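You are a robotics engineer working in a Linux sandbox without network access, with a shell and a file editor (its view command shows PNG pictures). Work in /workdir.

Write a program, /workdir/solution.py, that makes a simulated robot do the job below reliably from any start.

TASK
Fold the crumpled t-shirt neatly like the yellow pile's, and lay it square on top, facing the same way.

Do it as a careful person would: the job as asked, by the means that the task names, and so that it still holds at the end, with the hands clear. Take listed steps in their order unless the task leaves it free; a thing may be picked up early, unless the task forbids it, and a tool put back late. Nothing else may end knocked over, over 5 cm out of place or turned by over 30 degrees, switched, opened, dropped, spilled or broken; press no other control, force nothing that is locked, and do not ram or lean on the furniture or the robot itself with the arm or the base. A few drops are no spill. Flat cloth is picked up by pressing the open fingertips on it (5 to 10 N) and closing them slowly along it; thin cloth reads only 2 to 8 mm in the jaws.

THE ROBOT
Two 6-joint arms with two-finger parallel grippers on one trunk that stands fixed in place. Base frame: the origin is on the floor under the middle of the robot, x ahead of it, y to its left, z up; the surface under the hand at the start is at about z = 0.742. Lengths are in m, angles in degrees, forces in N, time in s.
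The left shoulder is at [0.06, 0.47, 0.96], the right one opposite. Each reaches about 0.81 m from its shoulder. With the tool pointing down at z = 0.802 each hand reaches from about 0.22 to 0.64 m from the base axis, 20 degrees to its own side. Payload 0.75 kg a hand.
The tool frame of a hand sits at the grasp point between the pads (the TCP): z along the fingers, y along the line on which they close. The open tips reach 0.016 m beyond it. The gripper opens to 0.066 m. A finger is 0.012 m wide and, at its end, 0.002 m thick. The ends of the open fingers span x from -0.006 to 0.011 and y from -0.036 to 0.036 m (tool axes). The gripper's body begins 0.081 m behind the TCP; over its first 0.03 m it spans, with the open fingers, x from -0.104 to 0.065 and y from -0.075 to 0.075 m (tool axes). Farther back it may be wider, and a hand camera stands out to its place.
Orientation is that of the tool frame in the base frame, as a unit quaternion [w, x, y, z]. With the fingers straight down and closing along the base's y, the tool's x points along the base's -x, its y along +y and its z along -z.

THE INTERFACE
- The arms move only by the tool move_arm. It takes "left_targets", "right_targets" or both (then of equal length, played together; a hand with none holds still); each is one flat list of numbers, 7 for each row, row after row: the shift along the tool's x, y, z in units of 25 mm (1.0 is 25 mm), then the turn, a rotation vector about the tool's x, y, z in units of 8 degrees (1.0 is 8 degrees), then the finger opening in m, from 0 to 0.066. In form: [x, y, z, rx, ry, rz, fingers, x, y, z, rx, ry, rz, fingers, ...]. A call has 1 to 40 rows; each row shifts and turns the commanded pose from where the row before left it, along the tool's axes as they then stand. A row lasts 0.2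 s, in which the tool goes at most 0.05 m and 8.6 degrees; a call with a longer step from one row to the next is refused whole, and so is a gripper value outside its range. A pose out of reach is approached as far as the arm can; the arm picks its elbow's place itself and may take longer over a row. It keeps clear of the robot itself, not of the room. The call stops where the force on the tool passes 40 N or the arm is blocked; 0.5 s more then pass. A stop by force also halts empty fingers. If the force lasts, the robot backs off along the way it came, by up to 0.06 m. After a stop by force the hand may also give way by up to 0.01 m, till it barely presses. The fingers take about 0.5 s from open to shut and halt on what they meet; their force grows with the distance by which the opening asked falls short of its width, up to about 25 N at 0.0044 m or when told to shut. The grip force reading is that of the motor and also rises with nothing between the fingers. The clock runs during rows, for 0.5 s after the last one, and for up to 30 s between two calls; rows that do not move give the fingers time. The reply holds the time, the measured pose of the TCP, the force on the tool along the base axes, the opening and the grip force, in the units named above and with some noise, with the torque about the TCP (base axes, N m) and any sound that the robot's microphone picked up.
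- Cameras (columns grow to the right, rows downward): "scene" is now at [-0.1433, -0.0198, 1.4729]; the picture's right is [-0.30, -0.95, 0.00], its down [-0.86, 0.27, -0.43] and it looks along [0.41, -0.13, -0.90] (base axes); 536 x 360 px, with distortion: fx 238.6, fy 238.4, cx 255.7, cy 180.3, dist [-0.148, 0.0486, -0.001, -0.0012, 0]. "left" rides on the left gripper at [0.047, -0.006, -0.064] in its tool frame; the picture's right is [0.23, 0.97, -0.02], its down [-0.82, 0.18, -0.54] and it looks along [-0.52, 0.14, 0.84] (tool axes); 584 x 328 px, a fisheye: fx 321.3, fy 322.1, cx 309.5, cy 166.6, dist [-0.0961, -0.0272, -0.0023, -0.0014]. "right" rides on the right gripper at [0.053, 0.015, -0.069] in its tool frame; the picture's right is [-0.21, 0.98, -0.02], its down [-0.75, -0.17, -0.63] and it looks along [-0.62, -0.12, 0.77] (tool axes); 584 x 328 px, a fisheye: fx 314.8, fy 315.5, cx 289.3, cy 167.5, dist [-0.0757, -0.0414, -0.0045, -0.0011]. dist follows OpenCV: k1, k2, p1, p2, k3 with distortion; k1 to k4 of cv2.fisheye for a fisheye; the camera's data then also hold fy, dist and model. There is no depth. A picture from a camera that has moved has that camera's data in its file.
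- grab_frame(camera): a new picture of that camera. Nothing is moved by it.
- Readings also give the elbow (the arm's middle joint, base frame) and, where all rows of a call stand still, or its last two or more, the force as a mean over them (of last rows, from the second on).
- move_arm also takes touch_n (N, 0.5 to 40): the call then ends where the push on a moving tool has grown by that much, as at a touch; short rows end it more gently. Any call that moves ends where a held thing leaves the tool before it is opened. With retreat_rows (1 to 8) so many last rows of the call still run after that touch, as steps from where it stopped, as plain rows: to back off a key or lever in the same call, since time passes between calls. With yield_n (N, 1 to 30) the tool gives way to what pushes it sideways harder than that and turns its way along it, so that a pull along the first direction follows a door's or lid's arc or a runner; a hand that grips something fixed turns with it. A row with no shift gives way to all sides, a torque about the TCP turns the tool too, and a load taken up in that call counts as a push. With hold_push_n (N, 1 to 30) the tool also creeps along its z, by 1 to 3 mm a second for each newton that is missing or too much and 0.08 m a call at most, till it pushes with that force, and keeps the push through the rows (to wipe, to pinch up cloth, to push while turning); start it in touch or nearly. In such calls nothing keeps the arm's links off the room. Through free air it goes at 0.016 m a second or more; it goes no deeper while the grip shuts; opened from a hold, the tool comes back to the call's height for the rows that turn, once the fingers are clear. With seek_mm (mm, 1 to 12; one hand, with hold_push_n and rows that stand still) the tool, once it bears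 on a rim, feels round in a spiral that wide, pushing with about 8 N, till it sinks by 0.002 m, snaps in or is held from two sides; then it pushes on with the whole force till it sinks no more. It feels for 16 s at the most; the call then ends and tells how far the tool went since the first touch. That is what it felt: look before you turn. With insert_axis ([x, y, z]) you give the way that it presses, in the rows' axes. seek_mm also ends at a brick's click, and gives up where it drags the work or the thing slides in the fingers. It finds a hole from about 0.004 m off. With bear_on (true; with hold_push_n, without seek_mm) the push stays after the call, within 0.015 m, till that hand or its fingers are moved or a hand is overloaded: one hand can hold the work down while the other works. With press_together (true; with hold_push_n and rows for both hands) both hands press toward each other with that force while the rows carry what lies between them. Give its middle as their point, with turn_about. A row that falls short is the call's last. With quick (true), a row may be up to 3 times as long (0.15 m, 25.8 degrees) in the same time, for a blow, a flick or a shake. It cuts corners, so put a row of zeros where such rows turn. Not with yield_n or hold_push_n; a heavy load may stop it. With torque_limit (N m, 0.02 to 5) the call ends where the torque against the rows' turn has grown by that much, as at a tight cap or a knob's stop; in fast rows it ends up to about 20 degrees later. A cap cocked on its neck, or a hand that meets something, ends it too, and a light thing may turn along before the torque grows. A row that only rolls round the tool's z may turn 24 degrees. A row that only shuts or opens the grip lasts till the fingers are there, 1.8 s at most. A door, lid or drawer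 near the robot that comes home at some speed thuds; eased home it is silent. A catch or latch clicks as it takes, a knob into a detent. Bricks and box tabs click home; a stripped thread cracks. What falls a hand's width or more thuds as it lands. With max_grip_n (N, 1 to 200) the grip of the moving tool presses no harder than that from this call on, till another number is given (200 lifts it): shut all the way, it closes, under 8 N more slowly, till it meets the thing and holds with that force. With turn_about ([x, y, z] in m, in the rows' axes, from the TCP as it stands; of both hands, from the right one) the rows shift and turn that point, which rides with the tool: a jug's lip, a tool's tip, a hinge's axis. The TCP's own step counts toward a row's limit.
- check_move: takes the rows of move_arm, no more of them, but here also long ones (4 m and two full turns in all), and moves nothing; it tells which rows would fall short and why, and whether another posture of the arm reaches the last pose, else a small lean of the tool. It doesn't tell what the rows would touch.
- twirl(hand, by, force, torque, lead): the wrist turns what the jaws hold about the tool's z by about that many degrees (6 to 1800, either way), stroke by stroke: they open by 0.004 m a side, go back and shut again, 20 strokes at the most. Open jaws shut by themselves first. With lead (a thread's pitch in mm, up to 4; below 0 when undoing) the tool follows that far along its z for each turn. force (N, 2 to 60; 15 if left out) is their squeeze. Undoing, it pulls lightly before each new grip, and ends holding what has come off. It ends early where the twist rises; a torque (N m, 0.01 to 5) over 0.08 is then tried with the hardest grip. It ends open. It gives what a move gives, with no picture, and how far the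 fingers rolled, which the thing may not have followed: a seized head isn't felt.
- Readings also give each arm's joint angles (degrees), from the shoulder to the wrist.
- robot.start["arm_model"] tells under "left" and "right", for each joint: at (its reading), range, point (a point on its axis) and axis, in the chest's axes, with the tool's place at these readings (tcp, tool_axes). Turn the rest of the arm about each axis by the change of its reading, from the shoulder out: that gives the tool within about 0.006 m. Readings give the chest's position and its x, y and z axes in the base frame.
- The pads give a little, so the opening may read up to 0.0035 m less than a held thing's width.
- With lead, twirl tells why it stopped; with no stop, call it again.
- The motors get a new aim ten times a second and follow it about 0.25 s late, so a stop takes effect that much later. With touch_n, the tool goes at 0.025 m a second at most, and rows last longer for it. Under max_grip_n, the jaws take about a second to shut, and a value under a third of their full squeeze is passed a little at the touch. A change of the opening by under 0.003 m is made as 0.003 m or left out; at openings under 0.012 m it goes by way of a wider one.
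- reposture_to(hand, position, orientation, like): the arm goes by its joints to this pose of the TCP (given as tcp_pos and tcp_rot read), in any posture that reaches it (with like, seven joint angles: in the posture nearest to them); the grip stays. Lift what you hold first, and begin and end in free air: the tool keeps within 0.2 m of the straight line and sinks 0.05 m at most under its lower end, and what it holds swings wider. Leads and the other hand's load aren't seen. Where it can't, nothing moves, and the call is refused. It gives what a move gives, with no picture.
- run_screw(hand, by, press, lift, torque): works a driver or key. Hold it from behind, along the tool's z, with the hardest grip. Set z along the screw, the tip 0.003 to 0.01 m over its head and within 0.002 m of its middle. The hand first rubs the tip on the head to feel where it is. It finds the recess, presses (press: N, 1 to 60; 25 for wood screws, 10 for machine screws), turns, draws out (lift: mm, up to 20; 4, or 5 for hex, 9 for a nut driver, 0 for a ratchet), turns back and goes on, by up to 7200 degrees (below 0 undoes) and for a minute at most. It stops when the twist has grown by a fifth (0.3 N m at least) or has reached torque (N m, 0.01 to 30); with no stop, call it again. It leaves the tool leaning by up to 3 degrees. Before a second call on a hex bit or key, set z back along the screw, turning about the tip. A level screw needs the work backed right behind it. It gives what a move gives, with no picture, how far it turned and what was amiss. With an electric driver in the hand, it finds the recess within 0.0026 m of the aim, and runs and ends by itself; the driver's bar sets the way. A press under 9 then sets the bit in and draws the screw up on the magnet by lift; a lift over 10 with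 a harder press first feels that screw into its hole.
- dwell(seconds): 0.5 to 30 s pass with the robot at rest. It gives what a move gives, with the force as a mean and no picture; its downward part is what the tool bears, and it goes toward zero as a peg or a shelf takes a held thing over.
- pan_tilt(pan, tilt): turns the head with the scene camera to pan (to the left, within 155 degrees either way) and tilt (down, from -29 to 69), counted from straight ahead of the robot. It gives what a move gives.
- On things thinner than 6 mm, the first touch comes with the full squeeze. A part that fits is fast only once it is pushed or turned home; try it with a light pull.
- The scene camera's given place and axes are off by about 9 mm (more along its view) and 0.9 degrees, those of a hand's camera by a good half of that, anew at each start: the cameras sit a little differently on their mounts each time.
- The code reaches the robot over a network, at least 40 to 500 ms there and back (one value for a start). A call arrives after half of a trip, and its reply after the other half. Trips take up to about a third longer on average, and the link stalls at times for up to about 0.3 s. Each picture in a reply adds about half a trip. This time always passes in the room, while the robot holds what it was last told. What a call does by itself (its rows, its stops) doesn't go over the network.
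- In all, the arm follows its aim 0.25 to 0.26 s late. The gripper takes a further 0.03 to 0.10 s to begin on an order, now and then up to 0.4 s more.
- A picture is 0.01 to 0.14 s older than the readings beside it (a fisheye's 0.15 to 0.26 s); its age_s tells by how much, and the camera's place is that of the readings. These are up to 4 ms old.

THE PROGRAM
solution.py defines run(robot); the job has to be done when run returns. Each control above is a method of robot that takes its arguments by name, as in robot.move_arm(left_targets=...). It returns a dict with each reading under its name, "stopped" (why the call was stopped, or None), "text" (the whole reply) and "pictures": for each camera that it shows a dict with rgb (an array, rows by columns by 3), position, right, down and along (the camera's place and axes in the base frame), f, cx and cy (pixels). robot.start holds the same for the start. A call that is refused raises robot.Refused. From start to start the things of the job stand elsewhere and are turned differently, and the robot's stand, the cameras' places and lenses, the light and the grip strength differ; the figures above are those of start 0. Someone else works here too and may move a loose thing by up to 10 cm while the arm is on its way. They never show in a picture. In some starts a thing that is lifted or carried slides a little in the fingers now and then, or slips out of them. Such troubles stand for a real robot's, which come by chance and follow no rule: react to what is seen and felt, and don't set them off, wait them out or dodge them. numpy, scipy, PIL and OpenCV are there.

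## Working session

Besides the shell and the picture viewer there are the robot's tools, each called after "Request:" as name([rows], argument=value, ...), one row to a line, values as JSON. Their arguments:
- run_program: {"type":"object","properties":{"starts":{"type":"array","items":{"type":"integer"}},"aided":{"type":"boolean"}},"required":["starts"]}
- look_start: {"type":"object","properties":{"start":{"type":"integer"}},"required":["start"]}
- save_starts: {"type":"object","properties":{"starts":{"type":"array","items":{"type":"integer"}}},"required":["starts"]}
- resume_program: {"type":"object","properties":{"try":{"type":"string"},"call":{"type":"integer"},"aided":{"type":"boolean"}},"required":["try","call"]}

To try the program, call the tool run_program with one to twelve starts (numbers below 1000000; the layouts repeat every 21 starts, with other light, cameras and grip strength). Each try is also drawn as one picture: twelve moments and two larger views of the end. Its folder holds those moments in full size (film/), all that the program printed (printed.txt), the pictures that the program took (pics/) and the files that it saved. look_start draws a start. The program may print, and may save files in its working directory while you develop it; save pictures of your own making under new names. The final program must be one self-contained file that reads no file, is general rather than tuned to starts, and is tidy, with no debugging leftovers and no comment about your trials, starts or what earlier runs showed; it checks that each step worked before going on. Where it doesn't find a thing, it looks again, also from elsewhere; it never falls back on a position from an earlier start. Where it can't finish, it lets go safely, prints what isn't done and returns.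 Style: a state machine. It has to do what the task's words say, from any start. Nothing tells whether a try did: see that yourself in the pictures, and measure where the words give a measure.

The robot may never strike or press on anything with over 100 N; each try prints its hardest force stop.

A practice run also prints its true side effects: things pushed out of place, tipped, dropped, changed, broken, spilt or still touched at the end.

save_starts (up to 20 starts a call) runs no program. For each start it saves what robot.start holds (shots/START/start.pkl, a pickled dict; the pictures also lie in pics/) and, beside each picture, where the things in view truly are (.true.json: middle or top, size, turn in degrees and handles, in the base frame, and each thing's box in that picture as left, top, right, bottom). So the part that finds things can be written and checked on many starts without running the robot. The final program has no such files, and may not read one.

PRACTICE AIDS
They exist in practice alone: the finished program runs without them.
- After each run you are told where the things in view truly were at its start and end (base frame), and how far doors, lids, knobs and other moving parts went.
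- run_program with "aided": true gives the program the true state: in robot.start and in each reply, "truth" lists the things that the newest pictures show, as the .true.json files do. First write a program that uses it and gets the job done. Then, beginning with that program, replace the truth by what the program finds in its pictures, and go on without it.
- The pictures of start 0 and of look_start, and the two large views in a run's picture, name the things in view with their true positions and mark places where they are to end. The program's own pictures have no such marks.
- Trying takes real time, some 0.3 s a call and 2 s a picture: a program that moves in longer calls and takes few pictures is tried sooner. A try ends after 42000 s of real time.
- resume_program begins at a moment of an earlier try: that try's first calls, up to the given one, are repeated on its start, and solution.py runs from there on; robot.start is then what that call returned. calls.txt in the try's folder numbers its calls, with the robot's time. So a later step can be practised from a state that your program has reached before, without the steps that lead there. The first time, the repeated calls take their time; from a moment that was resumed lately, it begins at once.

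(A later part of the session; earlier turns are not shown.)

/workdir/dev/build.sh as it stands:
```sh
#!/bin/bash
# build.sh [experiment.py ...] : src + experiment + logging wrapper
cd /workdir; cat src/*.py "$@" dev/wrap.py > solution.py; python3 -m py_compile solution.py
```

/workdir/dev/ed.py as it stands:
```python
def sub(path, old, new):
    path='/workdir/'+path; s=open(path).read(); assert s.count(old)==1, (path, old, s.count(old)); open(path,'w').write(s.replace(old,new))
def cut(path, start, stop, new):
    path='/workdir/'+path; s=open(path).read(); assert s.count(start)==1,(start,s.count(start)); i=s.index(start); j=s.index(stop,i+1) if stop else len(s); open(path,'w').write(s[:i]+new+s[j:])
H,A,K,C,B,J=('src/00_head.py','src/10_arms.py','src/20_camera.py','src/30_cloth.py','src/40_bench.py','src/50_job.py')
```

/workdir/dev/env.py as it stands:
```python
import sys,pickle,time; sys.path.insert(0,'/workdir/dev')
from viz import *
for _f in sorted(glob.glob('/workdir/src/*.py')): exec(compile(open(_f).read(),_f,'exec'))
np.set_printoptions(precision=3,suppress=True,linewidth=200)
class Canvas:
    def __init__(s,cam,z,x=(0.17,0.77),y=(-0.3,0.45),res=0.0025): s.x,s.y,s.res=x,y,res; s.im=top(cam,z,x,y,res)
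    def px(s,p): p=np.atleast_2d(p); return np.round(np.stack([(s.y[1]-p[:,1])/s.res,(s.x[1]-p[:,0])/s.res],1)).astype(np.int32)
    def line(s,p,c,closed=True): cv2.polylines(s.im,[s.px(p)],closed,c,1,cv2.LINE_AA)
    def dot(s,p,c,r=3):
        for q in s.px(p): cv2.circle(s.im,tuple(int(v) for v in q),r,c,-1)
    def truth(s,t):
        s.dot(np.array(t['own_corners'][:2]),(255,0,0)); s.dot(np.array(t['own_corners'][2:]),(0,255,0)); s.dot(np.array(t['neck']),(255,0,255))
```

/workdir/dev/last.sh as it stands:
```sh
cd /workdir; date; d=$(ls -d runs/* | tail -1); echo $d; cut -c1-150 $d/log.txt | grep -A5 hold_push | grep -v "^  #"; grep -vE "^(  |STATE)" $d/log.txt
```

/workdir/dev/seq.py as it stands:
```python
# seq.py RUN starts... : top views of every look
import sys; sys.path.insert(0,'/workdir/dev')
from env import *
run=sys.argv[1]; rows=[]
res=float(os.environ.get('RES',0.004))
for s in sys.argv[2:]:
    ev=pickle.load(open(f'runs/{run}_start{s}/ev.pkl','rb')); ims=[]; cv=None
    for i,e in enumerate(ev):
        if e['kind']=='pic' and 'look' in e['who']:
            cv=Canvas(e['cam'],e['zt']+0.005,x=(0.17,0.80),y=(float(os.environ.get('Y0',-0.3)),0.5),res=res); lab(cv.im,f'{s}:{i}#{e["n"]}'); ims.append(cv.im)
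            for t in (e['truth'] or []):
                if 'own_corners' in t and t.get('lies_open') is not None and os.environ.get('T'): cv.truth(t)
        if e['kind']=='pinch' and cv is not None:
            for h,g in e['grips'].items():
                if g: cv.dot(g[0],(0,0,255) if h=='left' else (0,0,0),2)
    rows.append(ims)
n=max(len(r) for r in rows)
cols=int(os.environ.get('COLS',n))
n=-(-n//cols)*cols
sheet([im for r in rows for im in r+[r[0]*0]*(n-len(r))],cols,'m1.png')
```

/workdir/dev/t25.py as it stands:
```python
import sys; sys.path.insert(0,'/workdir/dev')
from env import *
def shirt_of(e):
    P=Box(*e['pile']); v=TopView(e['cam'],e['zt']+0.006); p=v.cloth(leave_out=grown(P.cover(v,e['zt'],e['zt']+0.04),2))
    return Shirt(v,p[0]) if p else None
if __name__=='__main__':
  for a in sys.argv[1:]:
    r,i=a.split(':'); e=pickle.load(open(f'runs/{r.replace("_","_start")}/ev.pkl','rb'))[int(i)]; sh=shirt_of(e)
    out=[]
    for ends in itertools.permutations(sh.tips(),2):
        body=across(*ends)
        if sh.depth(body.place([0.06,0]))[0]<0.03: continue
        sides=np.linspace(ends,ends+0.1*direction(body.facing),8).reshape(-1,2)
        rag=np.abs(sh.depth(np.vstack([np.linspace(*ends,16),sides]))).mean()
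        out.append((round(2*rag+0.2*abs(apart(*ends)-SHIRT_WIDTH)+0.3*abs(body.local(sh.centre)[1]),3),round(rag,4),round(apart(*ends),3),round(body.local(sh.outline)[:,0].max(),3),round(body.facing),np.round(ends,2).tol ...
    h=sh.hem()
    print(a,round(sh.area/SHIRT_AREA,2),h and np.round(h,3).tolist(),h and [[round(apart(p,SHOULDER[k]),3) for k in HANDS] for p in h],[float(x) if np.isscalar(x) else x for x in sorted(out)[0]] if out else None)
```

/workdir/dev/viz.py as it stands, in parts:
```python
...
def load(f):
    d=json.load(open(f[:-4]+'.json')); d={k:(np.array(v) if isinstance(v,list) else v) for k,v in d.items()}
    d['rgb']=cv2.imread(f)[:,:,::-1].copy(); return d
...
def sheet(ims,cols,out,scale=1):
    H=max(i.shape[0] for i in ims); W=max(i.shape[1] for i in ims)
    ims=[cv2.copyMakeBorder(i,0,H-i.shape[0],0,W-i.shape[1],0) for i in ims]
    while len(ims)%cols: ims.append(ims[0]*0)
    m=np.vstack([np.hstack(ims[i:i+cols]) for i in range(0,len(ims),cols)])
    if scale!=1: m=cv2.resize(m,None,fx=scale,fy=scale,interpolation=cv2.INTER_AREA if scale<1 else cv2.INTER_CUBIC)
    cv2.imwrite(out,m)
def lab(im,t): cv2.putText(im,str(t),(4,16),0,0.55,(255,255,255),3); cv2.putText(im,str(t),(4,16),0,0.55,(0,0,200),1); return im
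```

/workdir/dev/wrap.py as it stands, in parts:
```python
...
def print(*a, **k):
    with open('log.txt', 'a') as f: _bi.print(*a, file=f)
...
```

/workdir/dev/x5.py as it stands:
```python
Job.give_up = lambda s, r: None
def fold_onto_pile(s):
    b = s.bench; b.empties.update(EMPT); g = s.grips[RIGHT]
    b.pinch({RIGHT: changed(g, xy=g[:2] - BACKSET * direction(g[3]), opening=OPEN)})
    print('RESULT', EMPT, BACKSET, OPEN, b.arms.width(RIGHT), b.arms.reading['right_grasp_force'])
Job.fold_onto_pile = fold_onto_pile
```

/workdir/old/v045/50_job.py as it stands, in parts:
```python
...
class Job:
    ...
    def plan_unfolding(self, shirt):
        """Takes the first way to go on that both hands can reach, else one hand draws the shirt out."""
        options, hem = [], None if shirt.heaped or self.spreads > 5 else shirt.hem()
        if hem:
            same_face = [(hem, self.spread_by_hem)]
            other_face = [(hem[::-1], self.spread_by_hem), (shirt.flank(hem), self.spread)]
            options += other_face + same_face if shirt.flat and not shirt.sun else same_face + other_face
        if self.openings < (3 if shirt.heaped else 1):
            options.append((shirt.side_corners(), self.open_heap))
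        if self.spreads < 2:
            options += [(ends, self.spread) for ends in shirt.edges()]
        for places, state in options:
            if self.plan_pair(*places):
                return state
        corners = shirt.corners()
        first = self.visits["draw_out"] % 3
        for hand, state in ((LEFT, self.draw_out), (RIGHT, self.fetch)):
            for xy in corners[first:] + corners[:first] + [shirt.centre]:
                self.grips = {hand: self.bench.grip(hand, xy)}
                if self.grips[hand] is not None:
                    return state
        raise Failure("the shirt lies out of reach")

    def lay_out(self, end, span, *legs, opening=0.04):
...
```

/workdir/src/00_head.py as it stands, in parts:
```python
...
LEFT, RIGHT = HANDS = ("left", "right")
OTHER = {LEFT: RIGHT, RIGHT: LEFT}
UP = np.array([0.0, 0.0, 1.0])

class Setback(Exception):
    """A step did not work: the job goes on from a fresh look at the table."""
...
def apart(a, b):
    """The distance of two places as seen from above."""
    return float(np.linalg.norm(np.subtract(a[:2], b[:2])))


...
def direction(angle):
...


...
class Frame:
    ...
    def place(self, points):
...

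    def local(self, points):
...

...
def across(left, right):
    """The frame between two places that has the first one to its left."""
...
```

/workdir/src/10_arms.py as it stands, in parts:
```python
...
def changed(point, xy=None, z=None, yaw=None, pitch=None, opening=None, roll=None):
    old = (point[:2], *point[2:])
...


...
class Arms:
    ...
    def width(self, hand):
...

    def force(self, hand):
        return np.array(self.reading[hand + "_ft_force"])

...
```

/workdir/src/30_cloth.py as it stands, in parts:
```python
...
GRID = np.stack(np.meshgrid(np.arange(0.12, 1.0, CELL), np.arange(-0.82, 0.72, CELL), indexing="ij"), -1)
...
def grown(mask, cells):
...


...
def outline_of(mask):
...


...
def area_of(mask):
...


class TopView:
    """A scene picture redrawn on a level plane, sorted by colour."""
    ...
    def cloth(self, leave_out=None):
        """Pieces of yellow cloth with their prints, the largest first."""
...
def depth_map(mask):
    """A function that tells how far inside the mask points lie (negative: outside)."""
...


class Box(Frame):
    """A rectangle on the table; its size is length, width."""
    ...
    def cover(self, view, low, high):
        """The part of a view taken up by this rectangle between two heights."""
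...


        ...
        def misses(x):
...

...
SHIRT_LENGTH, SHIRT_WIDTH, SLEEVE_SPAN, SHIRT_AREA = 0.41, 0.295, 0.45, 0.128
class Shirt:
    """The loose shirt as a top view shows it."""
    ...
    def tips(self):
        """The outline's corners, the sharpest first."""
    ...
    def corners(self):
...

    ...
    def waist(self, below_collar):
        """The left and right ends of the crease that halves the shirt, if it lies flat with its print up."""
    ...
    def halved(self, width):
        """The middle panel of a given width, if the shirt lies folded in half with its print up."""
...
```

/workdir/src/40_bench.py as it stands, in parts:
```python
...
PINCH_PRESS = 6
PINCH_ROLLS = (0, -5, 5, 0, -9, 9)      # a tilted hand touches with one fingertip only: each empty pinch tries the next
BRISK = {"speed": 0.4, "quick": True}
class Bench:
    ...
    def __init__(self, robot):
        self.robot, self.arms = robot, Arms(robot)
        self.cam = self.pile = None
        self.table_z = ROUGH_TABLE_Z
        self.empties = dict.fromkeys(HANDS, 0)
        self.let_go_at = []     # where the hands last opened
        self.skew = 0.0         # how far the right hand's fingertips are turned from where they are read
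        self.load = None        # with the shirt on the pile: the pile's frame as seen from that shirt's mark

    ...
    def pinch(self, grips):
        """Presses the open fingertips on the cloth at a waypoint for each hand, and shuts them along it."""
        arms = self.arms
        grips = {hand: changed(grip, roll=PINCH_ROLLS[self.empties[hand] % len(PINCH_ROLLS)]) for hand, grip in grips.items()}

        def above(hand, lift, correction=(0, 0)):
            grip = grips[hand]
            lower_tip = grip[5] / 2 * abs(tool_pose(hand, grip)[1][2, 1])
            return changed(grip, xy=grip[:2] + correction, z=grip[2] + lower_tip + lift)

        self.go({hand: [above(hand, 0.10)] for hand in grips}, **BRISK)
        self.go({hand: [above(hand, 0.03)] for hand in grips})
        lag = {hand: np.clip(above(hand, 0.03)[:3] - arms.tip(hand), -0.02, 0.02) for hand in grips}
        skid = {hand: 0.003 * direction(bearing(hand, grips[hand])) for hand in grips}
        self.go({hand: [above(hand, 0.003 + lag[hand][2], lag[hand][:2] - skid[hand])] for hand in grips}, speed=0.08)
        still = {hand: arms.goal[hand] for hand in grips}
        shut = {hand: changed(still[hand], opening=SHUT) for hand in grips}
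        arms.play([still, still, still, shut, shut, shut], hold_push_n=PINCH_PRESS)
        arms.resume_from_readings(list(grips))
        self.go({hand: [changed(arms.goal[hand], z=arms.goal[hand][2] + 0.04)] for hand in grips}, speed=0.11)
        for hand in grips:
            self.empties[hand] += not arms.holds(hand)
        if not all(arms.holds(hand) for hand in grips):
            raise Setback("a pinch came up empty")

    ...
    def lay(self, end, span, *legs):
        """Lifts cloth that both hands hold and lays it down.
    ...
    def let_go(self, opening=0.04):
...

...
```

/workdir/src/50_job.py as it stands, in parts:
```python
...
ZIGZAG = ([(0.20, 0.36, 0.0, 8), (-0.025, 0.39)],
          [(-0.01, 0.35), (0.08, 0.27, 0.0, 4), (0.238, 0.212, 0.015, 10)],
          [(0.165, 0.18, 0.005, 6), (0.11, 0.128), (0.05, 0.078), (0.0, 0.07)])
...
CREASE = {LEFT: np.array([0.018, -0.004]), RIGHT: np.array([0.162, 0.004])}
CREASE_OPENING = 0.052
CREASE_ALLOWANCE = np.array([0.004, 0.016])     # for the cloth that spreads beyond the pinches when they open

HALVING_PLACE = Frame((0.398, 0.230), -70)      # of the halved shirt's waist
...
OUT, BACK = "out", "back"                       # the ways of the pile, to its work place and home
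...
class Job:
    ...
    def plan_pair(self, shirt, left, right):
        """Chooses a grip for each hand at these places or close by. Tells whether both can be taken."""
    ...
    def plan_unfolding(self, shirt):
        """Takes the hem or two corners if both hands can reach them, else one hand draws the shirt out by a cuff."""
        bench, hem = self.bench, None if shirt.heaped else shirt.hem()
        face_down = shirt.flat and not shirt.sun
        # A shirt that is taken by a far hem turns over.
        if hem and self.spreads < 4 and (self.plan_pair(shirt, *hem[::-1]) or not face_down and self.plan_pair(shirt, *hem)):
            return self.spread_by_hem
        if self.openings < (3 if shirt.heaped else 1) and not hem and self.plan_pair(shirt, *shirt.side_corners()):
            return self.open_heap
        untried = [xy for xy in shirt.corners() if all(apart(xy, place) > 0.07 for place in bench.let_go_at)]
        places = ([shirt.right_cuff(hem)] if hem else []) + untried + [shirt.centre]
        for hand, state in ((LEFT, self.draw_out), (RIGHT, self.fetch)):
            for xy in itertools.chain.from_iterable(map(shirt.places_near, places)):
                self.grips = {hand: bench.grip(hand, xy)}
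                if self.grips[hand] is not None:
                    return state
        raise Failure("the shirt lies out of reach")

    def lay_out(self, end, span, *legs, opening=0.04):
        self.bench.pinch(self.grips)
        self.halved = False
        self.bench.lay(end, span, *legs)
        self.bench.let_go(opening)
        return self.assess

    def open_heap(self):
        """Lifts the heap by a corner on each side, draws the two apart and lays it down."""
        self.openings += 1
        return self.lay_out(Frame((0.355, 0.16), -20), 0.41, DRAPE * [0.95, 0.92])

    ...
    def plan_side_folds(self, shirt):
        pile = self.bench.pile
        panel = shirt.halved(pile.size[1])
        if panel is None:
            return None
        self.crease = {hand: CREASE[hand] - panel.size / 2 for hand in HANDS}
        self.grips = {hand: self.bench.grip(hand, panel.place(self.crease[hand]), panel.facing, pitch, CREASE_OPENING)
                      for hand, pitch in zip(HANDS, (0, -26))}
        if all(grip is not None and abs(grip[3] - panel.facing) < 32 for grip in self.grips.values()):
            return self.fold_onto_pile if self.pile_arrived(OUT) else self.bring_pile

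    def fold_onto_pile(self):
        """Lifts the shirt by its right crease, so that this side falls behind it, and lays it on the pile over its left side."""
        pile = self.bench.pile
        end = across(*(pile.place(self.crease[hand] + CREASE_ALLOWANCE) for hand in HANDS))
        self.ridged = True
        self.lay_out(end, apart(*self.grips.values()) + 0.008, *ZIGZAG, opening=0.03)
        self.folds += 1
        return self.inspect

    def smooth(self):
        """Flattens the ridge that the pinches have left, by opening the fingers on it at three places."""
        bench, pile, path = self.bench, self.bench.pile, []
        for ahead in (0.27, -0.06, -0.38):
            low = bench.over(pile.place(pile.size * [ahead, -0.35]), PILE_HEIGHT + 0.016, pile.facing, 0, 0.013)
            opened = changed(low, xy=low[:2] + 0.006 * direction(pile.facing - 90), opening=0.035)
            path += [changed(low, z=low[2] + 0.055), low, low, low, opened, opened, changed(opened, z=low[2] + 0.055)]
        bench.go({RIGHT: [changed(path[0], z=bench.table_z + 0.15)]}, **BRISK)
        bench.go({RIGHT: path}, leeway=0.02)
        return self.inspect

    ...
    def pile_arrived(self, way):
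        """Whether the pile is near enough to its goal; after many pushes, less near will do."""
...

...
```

Request:
resume_program(try="046_start107", call=68, aided=true)

```text
start 107: the program ran to its end; ended at 125 s after 6 calls; force stops 0; side effects: gr tees was pushed out of place; gr tee is still touched; picture: runs/048_start107/film.png
truly, at the start (base frame, m): yellow souvenir t-shirt middle [0.459, -0.115, 0.768], its own corners (two of the hem, then the upper outer ends) [[0.394, -0.113, 0.741], [0.443, -0.19, 0.741], [0.479, -0.209, 0.741], [0.396, -0.045, 0.741]], the middle of its top edge [0.561, -0.11, 0.741], 20% lying open; folded yellow t-shirt middle [0.445, -0.505, 0.771], turned -88.0 degrees; folded yellow t-shirt middle [0.458, -0.496, 0.75], turned -90.0 degrees
truly, at the end (base frame, m): yellow souvenir t-shirt middle [0.422, 0.126, 0.751], its own corners (two of the hem, then the upper outer ends) [[0.581, 0.121, 0.741], [0.316, 0.04, 0.741], [0.274, 0.093, 0.741], [0.621, 0.174, 0.742]], the middle of its top edge [0.437, 0.011, 0.742], 48% lying open; folded yellow t-shirt middle [0.383, -0.14, 0.771], turned -104.0 degrees; folded yellow t-shirt middle [0.389, -0.153, 0.75], turned -105.0 degrees
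```

```bash
cd /workdir && dev/last.sh; echo "EMPT={RIGHT:2}; BACKSET=0.0; OPEN=0.052" > dev/var.py; dev/build.sh dev/state.py dev/x5.py dev/var.py
```

```text
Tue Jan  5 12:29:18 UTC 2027
runs/048_start107
       r goal [  0.362   0.041   0.749 -69.269 -26.   ] err [-4.  4. -9.] F [-1.7, -2.6, 7.1] M [0.06, -0.01, 0.06] w 0.0041 5.0 J [51, 58, 0, 59, 30,
       r goal [  0.359   0.045   0.781 -69.269 -26.   ] err [ -3.  -5. -23.] F [3.4, 2.9, -1.5] M [-0.04, 0.04, -0.01] w 0.0035 4.0 J [51, 56, 0, 60, 
RESULT {'right': 1} 0.0 0.052 0.0035 4.0
HALVED 0.54 (array([0.426, 0.122]), -69.3, array([0.222, 0.187]), array([-0., -0.]))
RESULT {'right': 1} 0.0 0.052 0.0035 4.0
```

Request:
resume_program(try="046_start107", call=68, aided=true)

```text
start 107: the program ran to its end; ended at 121 s after 6 calls; force stops 0; side effects: gr tees was pushed out of place; gr tee is still touched; picture: runs/049_start107/film.png
truly, at the start (base frame, m): yellow souvenir t-shirt middle [0.459, -0.115, 0.768], its own corners (two of the hem, then the upper outer ends) [[0.394, -0.113, 0.741], [0.443, -0.19, 0.741], [0.479, -0.209, 0.741], [0.396, -0.045, 0.741]], the middle of its top edge [0.561, -0.11, 0.741], 20% lying open; folded yellow t-shirt middle [0.445, -0.505, 0.771], turned -88.0 degrees; folded yellow t-shirt middle [0.458, -0.496, 0.75], turned -90.0 degrees
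truly, at the end (base frame, m): yellow souvenir t-shirt middle [0.423, 0.126, 0.752], its own corners (two of the hem, then the upper outer ends) [[0.582, 0.122, 0.741], [0.341, 0.044, 0.741], [0.277, 0.087, 0.741], [0.622, 0.176, 0.742]], the middle of its top edge [0.439, 0.013, 0.743], 47% lying open; folded yellow t-shirt middle [0.383, -0.14, 0.771], turned -104.0 degrees; folded yellow t-shirt middle [0.389, -0.153, 0.75], turned -105.0 degrees
```

```bash
cd /workdir && dev/last.sh
```

```text
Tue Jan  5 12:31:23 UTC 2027
runs/049_start107
       r goal [  0.363   0.041   0.749 -69.269 -26.   ] err [-3.  5. -7.] F [-0.6, -0.7, 8.5] M [0.05, 0.02, 0.01] w 0.0046 27.0 J [53, 52, 0, 70, 30,
       r goal [  0.36    0.046   0.782 -69.269 -26.   ] err [ -3.  -5. -21.] F [3.0, 2.7, -1.4] M [-0.06, 0.02, -0.02] w 0.0046 27.1 J [53, 50, 0, 72,
RESULT {'right': 2} 0.0 0.052 0.0046 27.1
HALVED 0.54 (array([0.426, 0.122]), -69.3, array([0.222, 0.187]), array([-0., -0.]))
RESULT {'right': 2} 0.0 0.052 0.0046 27.1
```

```bash
cd /workdir && python3 - <<'EOF'
import sys; sys.path.insert(0,'dev')
from ed import *
sub(A,'''    def force(self, hand):''','''    def thickness(self, hand):
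        """How thick the cloth in the jaws would be without their squeeze."""
        return self.width(hand) + 0.00004 * self.reading[hand + "_grasp_force"]

    def force(self, hand):''')
sub(H,'OTHER = {LEFT: RIGHT, RIGHT: LEFT}\n','SIDE = {LEFT: 1, RIGHT: -1}\n')
sub(B,'''        grips = {hand: changed(grip, roll=PINCH_ROLLS[self.empties[hand] % len(PINCH_ROLLS)]) for hand, grip in grips.items()}
''','''        grips = {hand: changed(grip, roll=SIDE[hand] * PINCH_ROLLS[self.misses[hand] % len(PINCH_ROLLS)])
                 for hand, grip in grips.items()}
''')
sub(B,'self.empties = dict.fromkeys(HANDS, 0)','self.misses = dict.fromkeys(HANDS, 0)')
sub(B,'self.empties[hand] += not','self.misses[hand] += not')
sub(B,'each empty pinch tries the next','each miss tries the next')
cut(J,'    def lay_out(self','    def open_heap(','''    def lay_out(self, end, span, way, opening=0.04):
        self.bench.pinch(self.grips)
        self.bench.lay(end, span, way)
        self.bench.let_go(opening)
        return self.assess

''')
sub(J,'return self.fold_onto_pile if self.pile_arrived(OUT)','return self.take_crease if self.pile_arrived(OUT)')
cut(J,'    def fold_onto_pile(self):','    def smooth(self):','''    def take_crease(self):
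        """Pinches the halved shirt at both ends of its right crease. The third time, a thin pinch has to do."""
        bench = self.bench
        bench.pinch(self.grips)
        if bench.arms.thickness(RIGHT) < BOTH_HALVES and self.visits["take_crease"] % 3:
            bench.misses[RIGHT] += 1
            raise Setback("a pinch took the upper half only")
        return self.fold_onto_pile

    def fold_onto_pile(self):
        """Lifts the shirt by that crease, so that its right side falls behind it, and lays it on the pile over its left side."""
        bench = self.bench
        self.halved, self.ridged = False, True
        end = across(*(bench.pile.place(self.crease[hand] + CREASE_ALLOWANCE) for hand in HANDS))
        bench.lay(end, apart(*self.grips.values()) + 0.008, *ZIGZAG)
        bench.let_go(0.03)
        self.folds += 1
        return self.inspect

''')
sub(J,'''CREASE_OPENING = 0.052
''','''CREASE_OPENING = 0.052
BOTH_HALVES = 0.0046                            # the least thickness of a pinch that holds them
''')
# fallback
sub(J,'''        untried = [xy for xy in shirt.corners() if all(apart(xy, place) > 0.07 for place in bench.let_go_at)]
''','''        corners = shirt.corners()
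        untried = [xy for xy in corners if all(apart(xy, place) > 0.07 for place in bench.let_go_at)]
        if self.stretched and untried and not hem:
            # Between a cuff and the opposite end of the hem, the other cuff shows: it lies farther from the first one.
            cuff = max(bench.let_go_at, key=lambda place: apart(place, untried[0]))
            cuffs = sorted([untried[0], min(corners, key=lambda xy: apart(xy, cuff))], key=lambda xy: -xy[1])
            if self.plan_pair(shirt, *cuffs):
                return self.open_heap
''')
EOF
grep -n "OTHER" src/*.py; sed -n '/# Unfolding/,/# Folding/p' src/50_job.py; COLS=10 RES=0.0042 python3 dev/seq.py 046 2 107; grep -B8 -A16 "out of reach" runs/046_start107/log.txt | cut -c1-330 | head -70;  grep -B8 -A6 "out of reach" runs/046_start13/log.txt | cut -c1-330 | head -40
```

```text
    # Unfolding

    def plan_pair(self, shirt, left, right):
        """Chooses a grip for each hand at these places or close by. Tells whether both can be taken."""
        swing, self.grips = across(left, right).facing, {}
        if abs(swing) > MOST_SWING:
            return False
        for hand, place in zip(HANDS, (left, right)):
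            grips = (self.bench.grip(hand, xy, FREE_YAW[hand] + swing) for xy in shirt.places_near(place))
            self.grips[hand] = next((grip for grip in grips if grip is not None), None)
        return all(grip is not None for grip in self.grips.values()) and apart(*self.grips.values()) > 0.15

    def plan_unfolding(self, shirt):
        """Takes the hem or two corners if both hands can reach them, else one hand draws the shirt out by a cuff."""
        bench, hem = self.bench, None if shirt.heaped else shirt.hem()
        face_down = shirt.flat and not shirt.sun
        # A shirt that is taken by a far hem turns over.
        if hem and self.spreads < 4 and (self.plan_pair(shirt, *hem[::-1]) or not face_down and self.plan_pair(shirt, *hem)):
            return self.spread_by_hem
        if self.openings < (3 if shirt.heaped else 1) and not hem and self.plan_pair(shirt, *shirt.side_corners()):
            return self.open_heap
        corners = shirt.corners()
        untried = [xy for xy in corners if all(apart(xy, place) > 0.07 for place in bench.let_go_at)]
        if self.stretched and untried and not hem:
            # Between a cuff and the opposite end of the hem, the other cuff shows: it lies farther from the first one.
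            cuff = max(bench.let_go_at, key=lambda place: apart(place, untried[0]))
            cuffs = sorted([untried[0], min(corners, key=lambda xy: apart(xy, cuff))], key=lambda xy: -xy[1])
            if self.plan_pair(shirt, *cuffs):
                return self.open_heap
        places = ([shirt.right_cuff(hem)] if hem else []) + untried + [shirt.centre]
        for hand, state in ((LEFT, self.draw_out), (RIGHT, self.fetch)):
            for xy in itertools.chain.from_iterable(map(shirt.places_near, places)):
                self.grips = {hand: bench.grip(hand, xy)}
                if self.grips[hand] is not None:
                    return state
        raise Failure("the shirt lies out of reach")

    def lay_out(self, end, span, way, opening=0.04):
        self.bench.pinch(self.grips)
        self.bench.lay(end, span, way)
        self.bench.let_go(opening)
        return self.assess

    def open_heap(self):
        """Lifts the heap by a corner on each side, draws the two apart and lays it down."""
        self.openings += 1
        return self.lay_out(Frame((0.355, 0.16), -20), 0.41, DRAPE * [0.95, 0.92])

    def spread_by_hem(self):
        """Hangs the shirt from both ends of its hem and lays it out flat, with the collar ahead."""
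        self.spreads += 1
        return self.lay_out(Frame((0.295, self.free_y + 0.31), -15), 0.268, LONG_DRAPE)

    def fetch(self):
        """Lifts the shirt with one hand and sets it down on the free part of the table."""
        bench, (hand,) = self.bench, self.grips
        self.halved, self.openings, self.spreads = False, 0, 0
        bench.pinch(self.grips)
        lifted, yaw = changed(bench.arms.goal[hand], z=bench.table_z + 0.36), bearing(hand, DROP_PLACE)
        bench.carry({hand: [lifted, bench.over(DROP_PLACE, 0.42, yaw), bench.over(DROP_PLACE, 0.08, yaw)]})
        bench.let_go()
        return self.assess

    def draw_out(self):
        """Hangs the shirt from one corner and trails it along the table, so that the opposite corner lies farthest."""
        bench = self.bench
        self.openings, self.spreads = 3, 0
        bench.pinch(self.grips)
        lifted = changed(bench.arms.goal[LEFT], z=bench.table_z + 0.1)
        bench.carry({LEFT: [lifted, bench.over((0.44, self.free_y + 0.06), 0.52, -55)]}, speed=0.22)
        bench.carry({LEFT: [bench.over((0.44, self.free_y + 0.55), 0.04, -55)]}, speed=0.22)
        return self.stretch

    def stretch(self):
        """Takes the trailing corner as well and lays the shirt out between the two."""
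        bench = self.bench
        bench.look()
        held, shirt = bench.arms.tip(LEFT)[:2], bench.beside_pile()
        grip = shirt and bench.grip(RIGHT, shirt.far_end(held), FREE_YAW[RIGHT])
        if grip is None or apart(grip, held) < 0.2:
            raise Setback("the trailing corner can't be taken")
        self.grips = {RIGHT: grip}
        return self.lay_out(Frame((0.355, 0.16), -20), apart(grip, held), DRAPE * [0.95, 0.92])

    # Folding
STATE draw_out call 144 wall 3304
  pinch {'left': array([  0.596,   0.009,   0.74 , -40.728,  44.   ,   0.035,   0.   ])} () {}
  #145 t=274.6 w=3306 rows=8 {'quick': True} 
       l goal [  0.596   0.009   0.84  -40.728  44.   ] err [ -6.   8. -12.] F [-3.6, 2.0, 1.5] M [-0.08, 0.07, -0.04] w 0.0351 0.0 J [40, 52, 0, 59, 1, 27, -2]
  #146 t=275.5 w=3308 rows=2  
       l goal [  0.596   0.009   0.77  -40.728  44.   ] err [ -5.   6. -12.] F [-2.6, 3.0, 1.3] M [-0.02, -0.0, 0.0] w 0.0351 0.0 J [40, 60, 0, 58, 2, 20, -3]
  #147 t=276.5 w=3315 rows=2  
       l goal [  0.598   0.004   0.755 -40.728  44.   ] err [ -2.   7. -11.] F [-2.8, 2.9, 0.4] M [0.02, -0.01, 0.03] w 0.0351 0.1 J [40, 63, 0, 54, 2, 20, -2]
  #148 t=282.9 w=3387 rows=6 {'hold_push_n': 6} ['left hand out of reach, approached as far as the arm can: row 5 (row 5: joint 2 at its end (1 is at the shoulder); short by 0.0 m and 0.0 degrees)']
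       l goal [  0.598   0.004   0.755 -40.728  44.   ] err [ 12.  -6. -21.] F [-3.6, 3.7, 4.7] M [-0.01, 0.02, -0.0] w 0.0017 27.0 J [40, 70, 0, 43, 2, 23, -2]
  #149 t=284.4 w=3404 rows=4  ["left hand out of reach, approached as far as the arm can: row 3 (row 3: the arm can't take that pose from this posture; short by 0.009 m and 5.0 degrees)"]
       l goal [  0.611  -0.001   0.773 -40.728  44.   ] err [ -4.   4. -35.] F [-2.6, 2.0, 2.5] M [0.0, 0.01, -0.05] w 0.0017 26.7 J [40, 65, 0, 60, 2, -1, -2]
draw_out: a move fell short (out of reach)
STATE recover call 149 wall 3404
  #150 t=285.4 w=3415 rows=4  ["left hand out of reach, approached as far as the arm can: row 2 (row 2: the arm can't take that pose from this posture; short by 0.005 m and 7.0 degrees)"]
       l goal [  0.564   0.04    0.779 -40.728  44.   ] err [ 39. -34. -42.] F [-1.9, 2.7, 1.3] M [0.02, -0.01, -0.01] w 0.0397 0.0 J [40, 64, 0, 61, -14, -2, 14]
recover: a move fell short (out of reach)
STATE recover call 150 wall 3415
STATE assess call 150 wall 3415
  #151 t=286.3 w=3425 rows=10 {'quick': True} ["left hand out of reach, approached as far as the arm can: row 1 (row 1: the arm can't take that pose from this posture; short by 0.064 m and 12.0 degrees)"]
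       l goal [0.27 0.52 1.04 0.   0.  ] err [ 323. -507. -306.] F [-1.3, 1.9, 1.3] M [0.01, -0.03, -0.0] w 0.0397 0.1 J [40, 64, 0, 61, -18, -1, 18]
assess: a hand did not rise
STATE recover call 151 wall 3425
STATE assess call 151 wall 3425
  #152 t=289.3 w=3439 rows=11 {'quick': True} 
       l goal [0.27 0.52 1.04 0.   0.  ] err [ 2. -2. -4.] F [1.4, 1.5, 0.3] M [0.0, -0.04, -0.0] w 0.0397 0.0 J [-15, -25, 0, 116, 1, 88, -15]
  picture 28 call #153 assess/look
STATE draw_out call 153 wall 3441
  pinch {'left': array([  0.464,   0.363,   0.74 , -14.819,   0.   ,   0.035,   0.   ])} () {}
  #154 t=291.3 w=3442 rows=5 {'quick': True} 
       l goal [  0.464   0.363   0.84  -14.819   0.   ] err [-5. -2.  3.] F [-1.9, -0.5, 0.4] M [-0.01, 0.03, -0.0] w 0.0348 0.0 J [14, 21, 0, 101, 1, 58, -2]
  #155 t=292.3 w=3443 rows=2  
       l goal [  0.464   0.363   0.77  -14.819   0.   ] err [ 4. -4.  6.] F [0.8, -0.3, 0.5] M [-0.02, 0.01, 0.02] w 0.0348 0.0 J [14, 30, 0, 102, 1, 47, -2]
  #156 t=293.5 w=3451 rows=3  
       l goal [  0.457   0.368   0.737 -14.819   0.   ] err [ 5. -7.  7.] F [-0.4, 0.2, 3.9] M [0.04, 0.01, -0.01] w 0.0348 0.1 J [14, 33, 0, 104, 1, 42, -2]
  #157 t=295.5 w=3477 rows=6 {'hold_push_n': 6} 
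       l goal [ 0.274  0.187  0.762 27.115  0.   ] err [-1.  2.  1.] F [0.1, -0.4, 1.3] M [-0.03, 0.01, -0.04] w 0.0348 0.1 J [52, 22, 0, 120, 0, 38, 79]
       r goal [ 0.462  0.108  0.762 57.115 44.   ] err [ 3.  2. -1.] F [-2.6, -2.5, 1.3] M [0.03, 0.05, 0.01] w 0.0352 0.0 J [54, 60, 0, 58, 7, 19, -8]
  #32 t=46.0 w=510 rows=2  
       l goal [ 0.273  0.188  0.733 27.115  0.   ] err [1. 1. 4.] F [-1.9, 3.3, 10.8] M [0.11, 0.01, -0.04] w 0.0344 0.0 J [52, 26, 0, 121, 1, 33, 79]
       r goal [ 0.457  0.103  0.736 57.115 44.   ] err [8. 5. 6.] F [0.4, 1.2, 1.1] M [-0.02, 0.03, 0.02] w 0.0352 0.1 J [54, 62, 0, 59, 8, 15, -9]
  #33 t=52.6 w=727 rows=6 {'hold_push_n': 6} 
       l goal [ 0.273  0.188  0.733 27.115  0.   ] err [1. 0. 4.] F [-0.3, -2.3, 6.8] M [0.11, 0.01, -0.06] w 0.007 7.2 J [52, 26, 0, 121, 0, 33, 79]
       r goal [ 0.457  0.103  0.736 57.115 44.   ] err [16. 19.  0.] F [-2.1, -4.0, 7.5] M [0.03, -0.04, -0.01] w 0.0026 30.7 J [54, 66, 0, 52, 6, 17, -8]
  #34 t=53.6 w=760 rows=5  ["right hand out of reach, approached as far as the arm can: row 2 (row 2: the arm can't take that pose from this posture; short by 0.003 m and 4.0 degrees)"]
       l goal [ 0.274  0.188  0.778 27.115  0.   ] err [ -3.   5. -36.] F [0.9, -0.6, 0.6] M [0.03, -0.01, 0.01] w 0.0059 3.9 J [52, 25, 0, 121, 0, 35, 79]
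       r goal [ 0.473  0.123  0.777 57.115 44.   ] err [ -0.  -2. -41.] F [2.0, 2.2, 4.4] M [-0.04, -0.06, -0.02] w 0.0026 31.0 J [54, 64, 0, 59, 33, 4, -35]
open_heap: a move fell short (out of reach)
STATE recover call 34 wall 760
  #35 t=54.9 w=793 rows=4  ["right hand out of reach, approached as far as the arm can: row 1 (row 1: the arm can't take that pose from this posture; short by 0.007 m and 2.0 degrees)"]
       l goal [ 0.271  0.194  0.812 27.115  0.   ] err [ -0.  -1. -70.] F [0.9, -1.5, -1.2] M [-0.02, 0.01, 0.02] w 0.04 0.0 J [52, 25, 0, 121, 0, 34, 78]
       r goal [ 0.442  0.074  0.777 57.115 44.   ] err [ 34.  45. -40.] F [2.3, 1.5, 5.6] M [-0.05, -0.05, 0.15] w 0.0392 0.1 J [54, 64, 0, 60, 38, 3, -40]
recover: a move fell short (out of reach)
STATE recover call 35 wall 793
STATE assess call 35 wall 793
  #36 t=58.5 w=846 rows=12 {'quick': True} 
       l goal [0.27 0.52 1.04 0.   0.  ] err [-7. -0. -4.] F [-1.1, 0.0, -0.1] M [0.02, -0.01, -0.01] w 0.04 0.0 J [-16, -27, 0, 118, 1, 90, -16]
       r goal [ 0.27 -0.6   1.06  0.    0.  ] err [ 1.  8. -2.] F [-1.5, 1.1, -1.4] M [0.04, -0.05, -0.0] w 0.0396 0.1 J [-32, -21, 0, 109, 0, 93, -32]
  picture 5 call #37 assess/look
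```

View /workdir/m1.png

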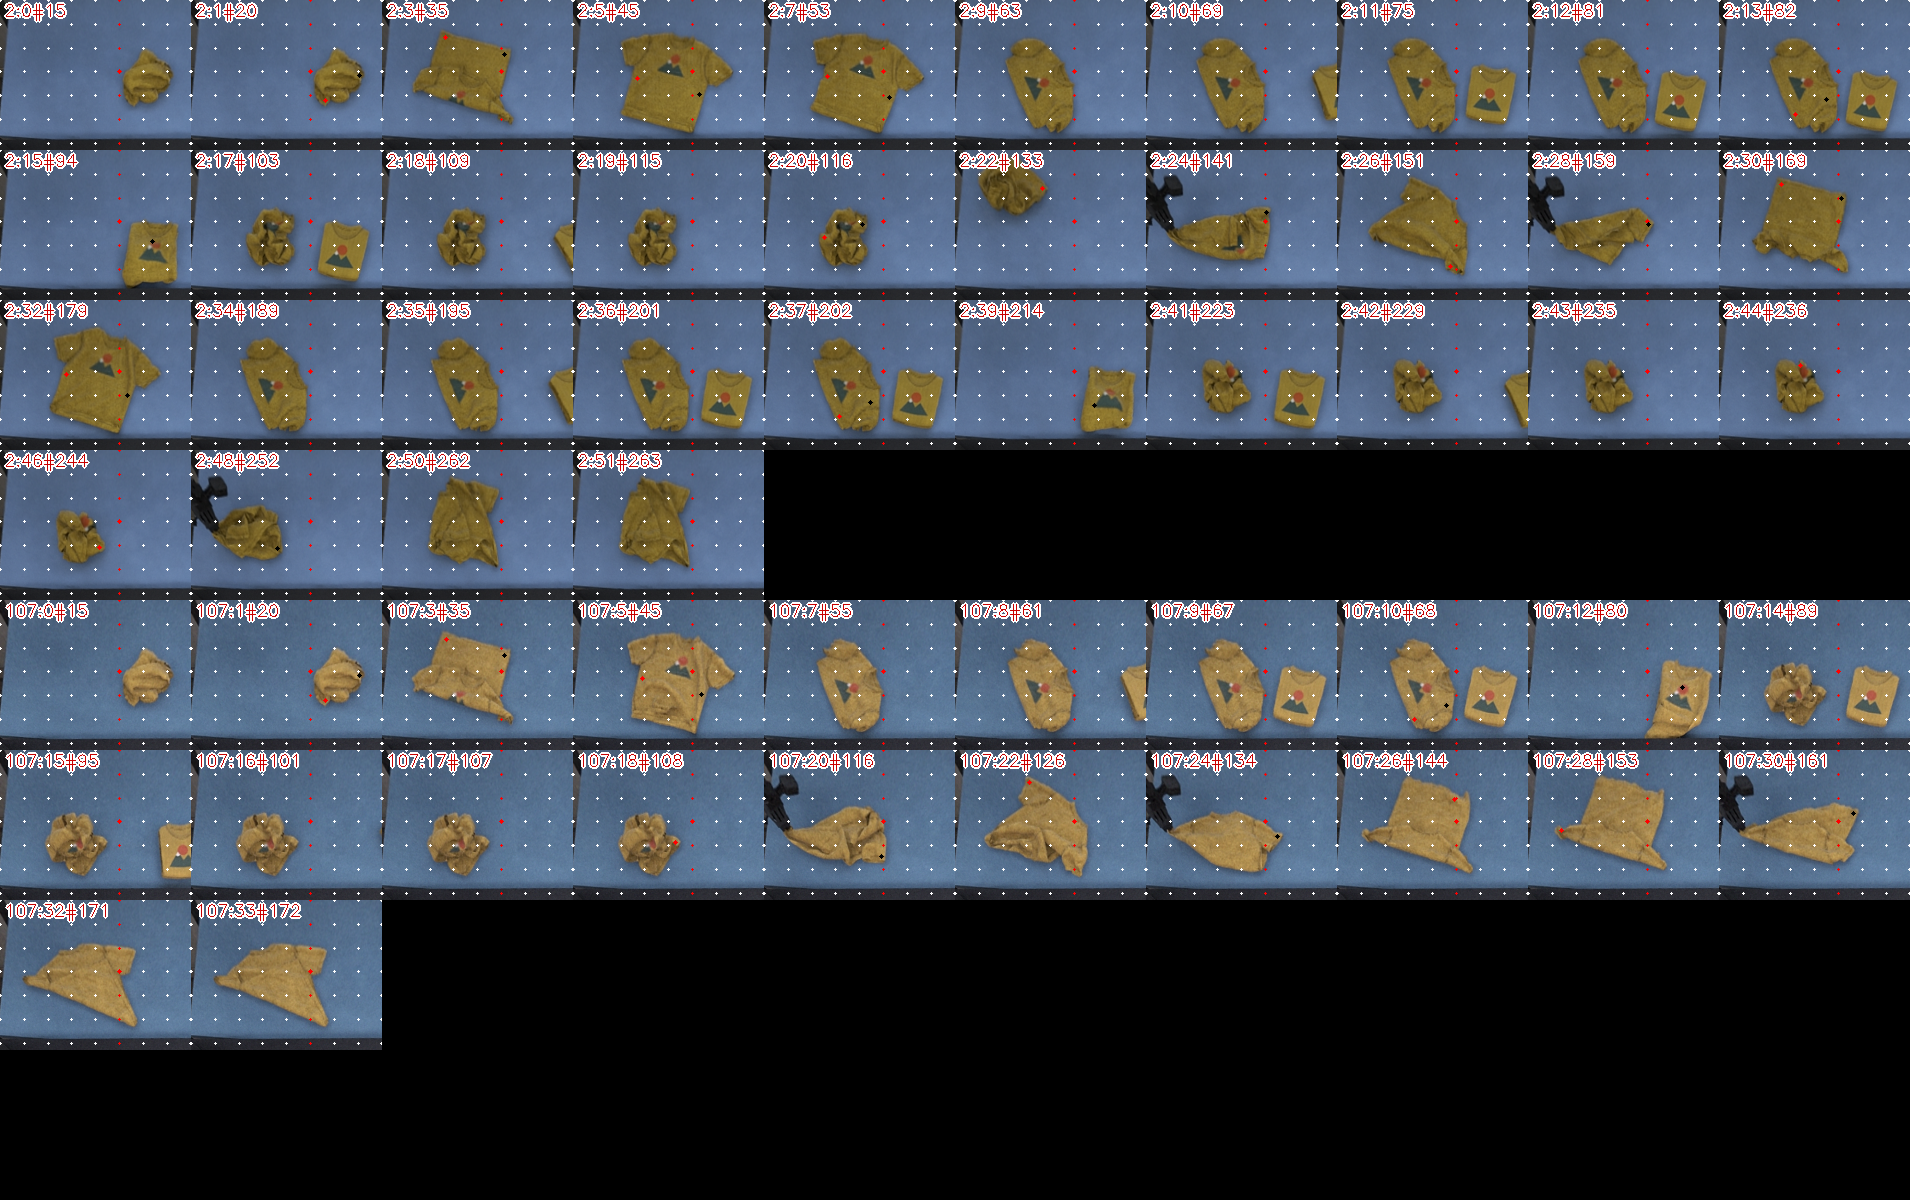

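```bash
cd /workdir && cat > dev/t27.py <<'EOF'
import sys; sys.path.insert(0,'/workdir/dev')
from env import *
from t25 import shirt_of
def best(sh):
    out=[]
    for ends in itertools.permutations(sh.tips(),2):
        body=across(*ends)
        if sh.depth(body.place([0.06,0]))[0]<0.03 or body.local(sh.outline)[:,0].max()<0.58*SHIRT_LENGTH: continue
        sides=np.linspace(ends,ends+0.1*direction(body.facing),8).reshape(-1,2)
        rag=np.abs(sh.depth(np.vstack([np.linspace(*ends,16),sides]))).mean()
        out.append((2*rag+0.2*abs(apart(*ends)-SHIRT_WIDTH)+0.3*abs(body.local(sh.centre)[1]),np.array(ends)))
    return min(out,key=lambda o:o[0],default=None)
rows=[]
def add(name,sh,t):
    if sh is None or area_of(sh.mask)<0.45*SHIRT_AREA: return
    b=best(sh)
    if b is None: return
    T=np.array(t['own_corners'])[:2,:2]; err=min(np.linalg.norm(T-b[1],axis=1).max(),np.linalg.norm(T[::-1]-b[1],axis=1).max()); rows.append((b[0],err,name))
for c in pickle.load(open('/tmp/loose.pkl','rb')):
    sh=Shirt.__new__(Shirt); sh.mask=np.unpackbits(c['mask'])[:GRID.shape[0]*GRID.shape[1]].reshape(GRID.shape[:2])>0; sh.outline=outline_of(sh.mask); sh.depth=depth_map(sh.mask); sh.centre=GRID[sh.mask].mean(0)
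    if int(c['name'].split('_')[0])>=30: add(c['name'],sh,c['t'])
for d in glob.glob('runs/046_start*'):
    for i,e in enumerate(pickle.load(open(d+'/ev.pkl','rb'))):
        if e['kind']=='pic' and 'assess' in e['who'] and not e['memo']['halved']:
            t=[t for t in e['truth'] if 'own_corners' in t]
            if t: add(f'{d[5:]}:{i}',shirt_of(e),t[0])
print(' '.join(f"{r[0]*1e3:.0f}{'' if r[1]<0.06 else 'X'}" for r in sorted(rows) if 0.017<r[0]<0.06))
print([r for r in rows if '107:26' in r[2]])
EOF
python3 dev/t27.py; cat > dev/t28.py <<'EOF'
# flat shirts before the half fold
import sys; sys.path.insert(0,'/workdir/dev')
from env import *
from t25 import shirt_of
rows=[]
for run in sys.argv[1:]:
  for d in glob.glob(f'runs/{run}_start*'):
    ev=pickle.load(open(d+'/ev.pkl','rb'))
    for i,e in enumerate(ev):
        if e['kind']=='pic' and 'assess' in e['who'] and not e['memo']['halved'] and not e['memo']['pile_away']:
            sh=shirt_of(e)
            if sh is None or sh.waist(0.2) is None: continue
            body=across(*(sh.outline[(sh.sun.local(sh.outline)@[-1,side]).argmax()] for side in (1,-1))); u,v=body.local(GRID[sh.mask]).T
            nx=next((x for x in ev[i+1:] if x['kind']=='pic' and 'assess' in x['who']),None); hem=None; folded=bool(nx and nx['memo']['halved'])
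            if folded and nx['truth']:
                P=Box(*nx['pile']); vv=TopView(nx['cam'],nx['zt']+0.013); s2=Shirt(vv,vv.cloth(leave_out=grown(P.cover(vv,nx['zt'],nx['zt']+0.04),2))[0]); pan=s2.halved(P.size[1]); th=[t for t in nx['truth'] if 'own_corners' in t]
                if pan and th: hem=np.round((pan.local(np.array(th[0]['own_corners'])[:2,:2])[:,0]+pan.size[0]/2)*1e3).astype(int).tolist()
            cv=Canvas(e['cam'],e['zt']+0.005,x=(0.2,0.76),y=(-0.22,0.38),res=0.0032); n=f"{d[6:8]}_{d.split('start')[1]}:{i}"; lab(cv.im,f"{n} {u.max()*1e3:.0f} {'F' if folded else ''}")
            rows.append((u.max(),n,e['memo']['spreads'],round(sh.area/SHIRT_AREA,2),round(body.local(sh.sun.centre)[0],3),round(np.ptp(sh.sun.local(sh.outline)[:,1]),3),folded,hem,cv.im))
rows.sort(key=lambda r:r[0])
for r in rows: print(round(r[0],3),*r[1:-1])
sheet([r[-1] for r in rows],10,'m1.png')
EOF
python3 dev/t28.py 039 040 046
```

```text
17 17 17 17 17 18X 18 18 18 18 18 18 18 18 18 18 18 18 19 19X 19 19 19 19 19 19 20 20X 20 20 20 21 21 21 21 21 21 21 22 22 22 22 23 23X 24X 24X 24X 24X 25X 25 25X 25X 26X 26 27X 28 29 29 29 30X 30 32X 32X 32 32X 33 33X 35X 35X 36X 36X 37 38X 38X 39X 39X 39 40X 40 40X 40X 41 41X 41X 42X 43 43X 43X 43X 44X 44X 45X 45X 45X 46X 47X 47X 48X 49X 50X 50X 51X 52X 52X 53X 55X 56X 57X 57X 58
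[(np.float64(0.028543902613143792), np.float64(0.017066048165875942), '046_start107:26')]
0.356 40_115:5 1 0.92 0.286 0.418 False None
0.362 39_2:9 1 0.98 0.258 0.477 True [169, 186]
0.364 39_42:6 2 0.95 0.268 0.452 True [170, 143]
0.366 39_53:5 1 0.94 0.27 0.454 True [185, 162]
0.366 39_25:22 1 0.98 0.262 0.479 True [185, 192]
0.367 39_2:7 1 0.98 0.263 0.476 False None
0.374 40_100:5 1 0.94 0.274 0.42 False None
0.374 40_111:17 1 0.99 0.263 0.47 True None
0.374 40_102:9 3 1.0 0.265 0.46 True None
0.375 39_22:9 3 0.89 0.269 0.378 True [156, 168]
0.375 40_100:7 2 0.93 0.274 0.391 True None
0.376 46_2:7 1 1.0 0.27 0.477 True [193, 156]
0.376 39_42:5 1 0.95 0.279 0.414 False None
0.377 46_13:23 1 1.01 0.267 0.49 True [193, 139]
0.379 40_118:5 1 1.03 0.27 0.478 True None
0.379 40_112:5 1 1.05 0.273 0.479 True None
0.379 39_36:5 1 1.05 0.266 0.485 True [197, 199]
0.38 39_2:5 1 1.01 0.275 0.472 False None
0.381 40_103:5 1 1.02 0.272 0.479 True None
0.381 39_24:23 1 1.04 0.272 0.487 True [179, 192]
0.382 40_119:5 1 0.95 0.28 0.383 False None
0.383 46_2:5 1 1.02 0.276 0.473 False None
0.383 46_41:5 1 0.96 0.283 0.414 False None
0.383 46_62:5 1 0.99 0.282 0.432 True [153, 186]
0.383 39_25:5 1 1.0 0.282 0.454 True [155, 193]
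0.384 40_107:72 3 0.95 0.282 0.425 True None
0.384 46_19:5 1 0.95 0.282 0.416 False None
0.384 40_107:39 1 0.98 0.304 0.427 False None
0.385 46_2:32 1 1.0 0.277 0.46 True [190, 160]
0.385 39_57:5 1 1.05 0.272 0.483 True [174, 174]
0.385 46_23:5 1 1.0 0.287 0.463 True [182, 170]
0.386 39_33:5 1 1.04 0.277 0.482 True [181, 194]
0.386 39_21:5 1 0.97 0.286 0.423 False None
0.386 39_32:9 3 1.03 0.283 0.481 True [159, 158]
0.388 40_101:5 1 0.98 0.286 0.422 False None
0.389 40_104:41 1 1.05 0.277 0.49 True None
0.389 46_19:7 2 0.97 0.283 0.421 True [157, 174]
0.389 46_20:5 1 1.04 0.281 0.47 True [162, 190]
0.389 39_24:5 1 1.06 0.278 0.484 True [187, 151]
0.39 46_107:5 1 0.95 0.279 0.457 True [160, 150]
0.39 46_44:5 1 0.99 0.287 0.454 True [134, 155]
0.391 39_54:5 1 1.07 0.277 0.478 True [198, 165]
0.393 40_114:5 1 1.04 0.289 0.473 True None
0.393 39_21:7 2 1.01 0.284 0.428 True [200, 154]
0.394 40_107:5 1 1.01 0.288 0.46 False None
0.395 46_41:7 2 1.01 0.288 0.428 True [199, 141]
0.396 40_101:7 2 1.02 0.286 0.42 True None
0.4 40_115:7 2 1.05 0.291 0.445 True None
0.401 40_119:7 2 0.98 0.299 0.383 True None
0.415 40_107:43 2 1.05 0.301 0.427 True None
0.427 40_107:41 2 1.07 0.309 0.413 False None
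```

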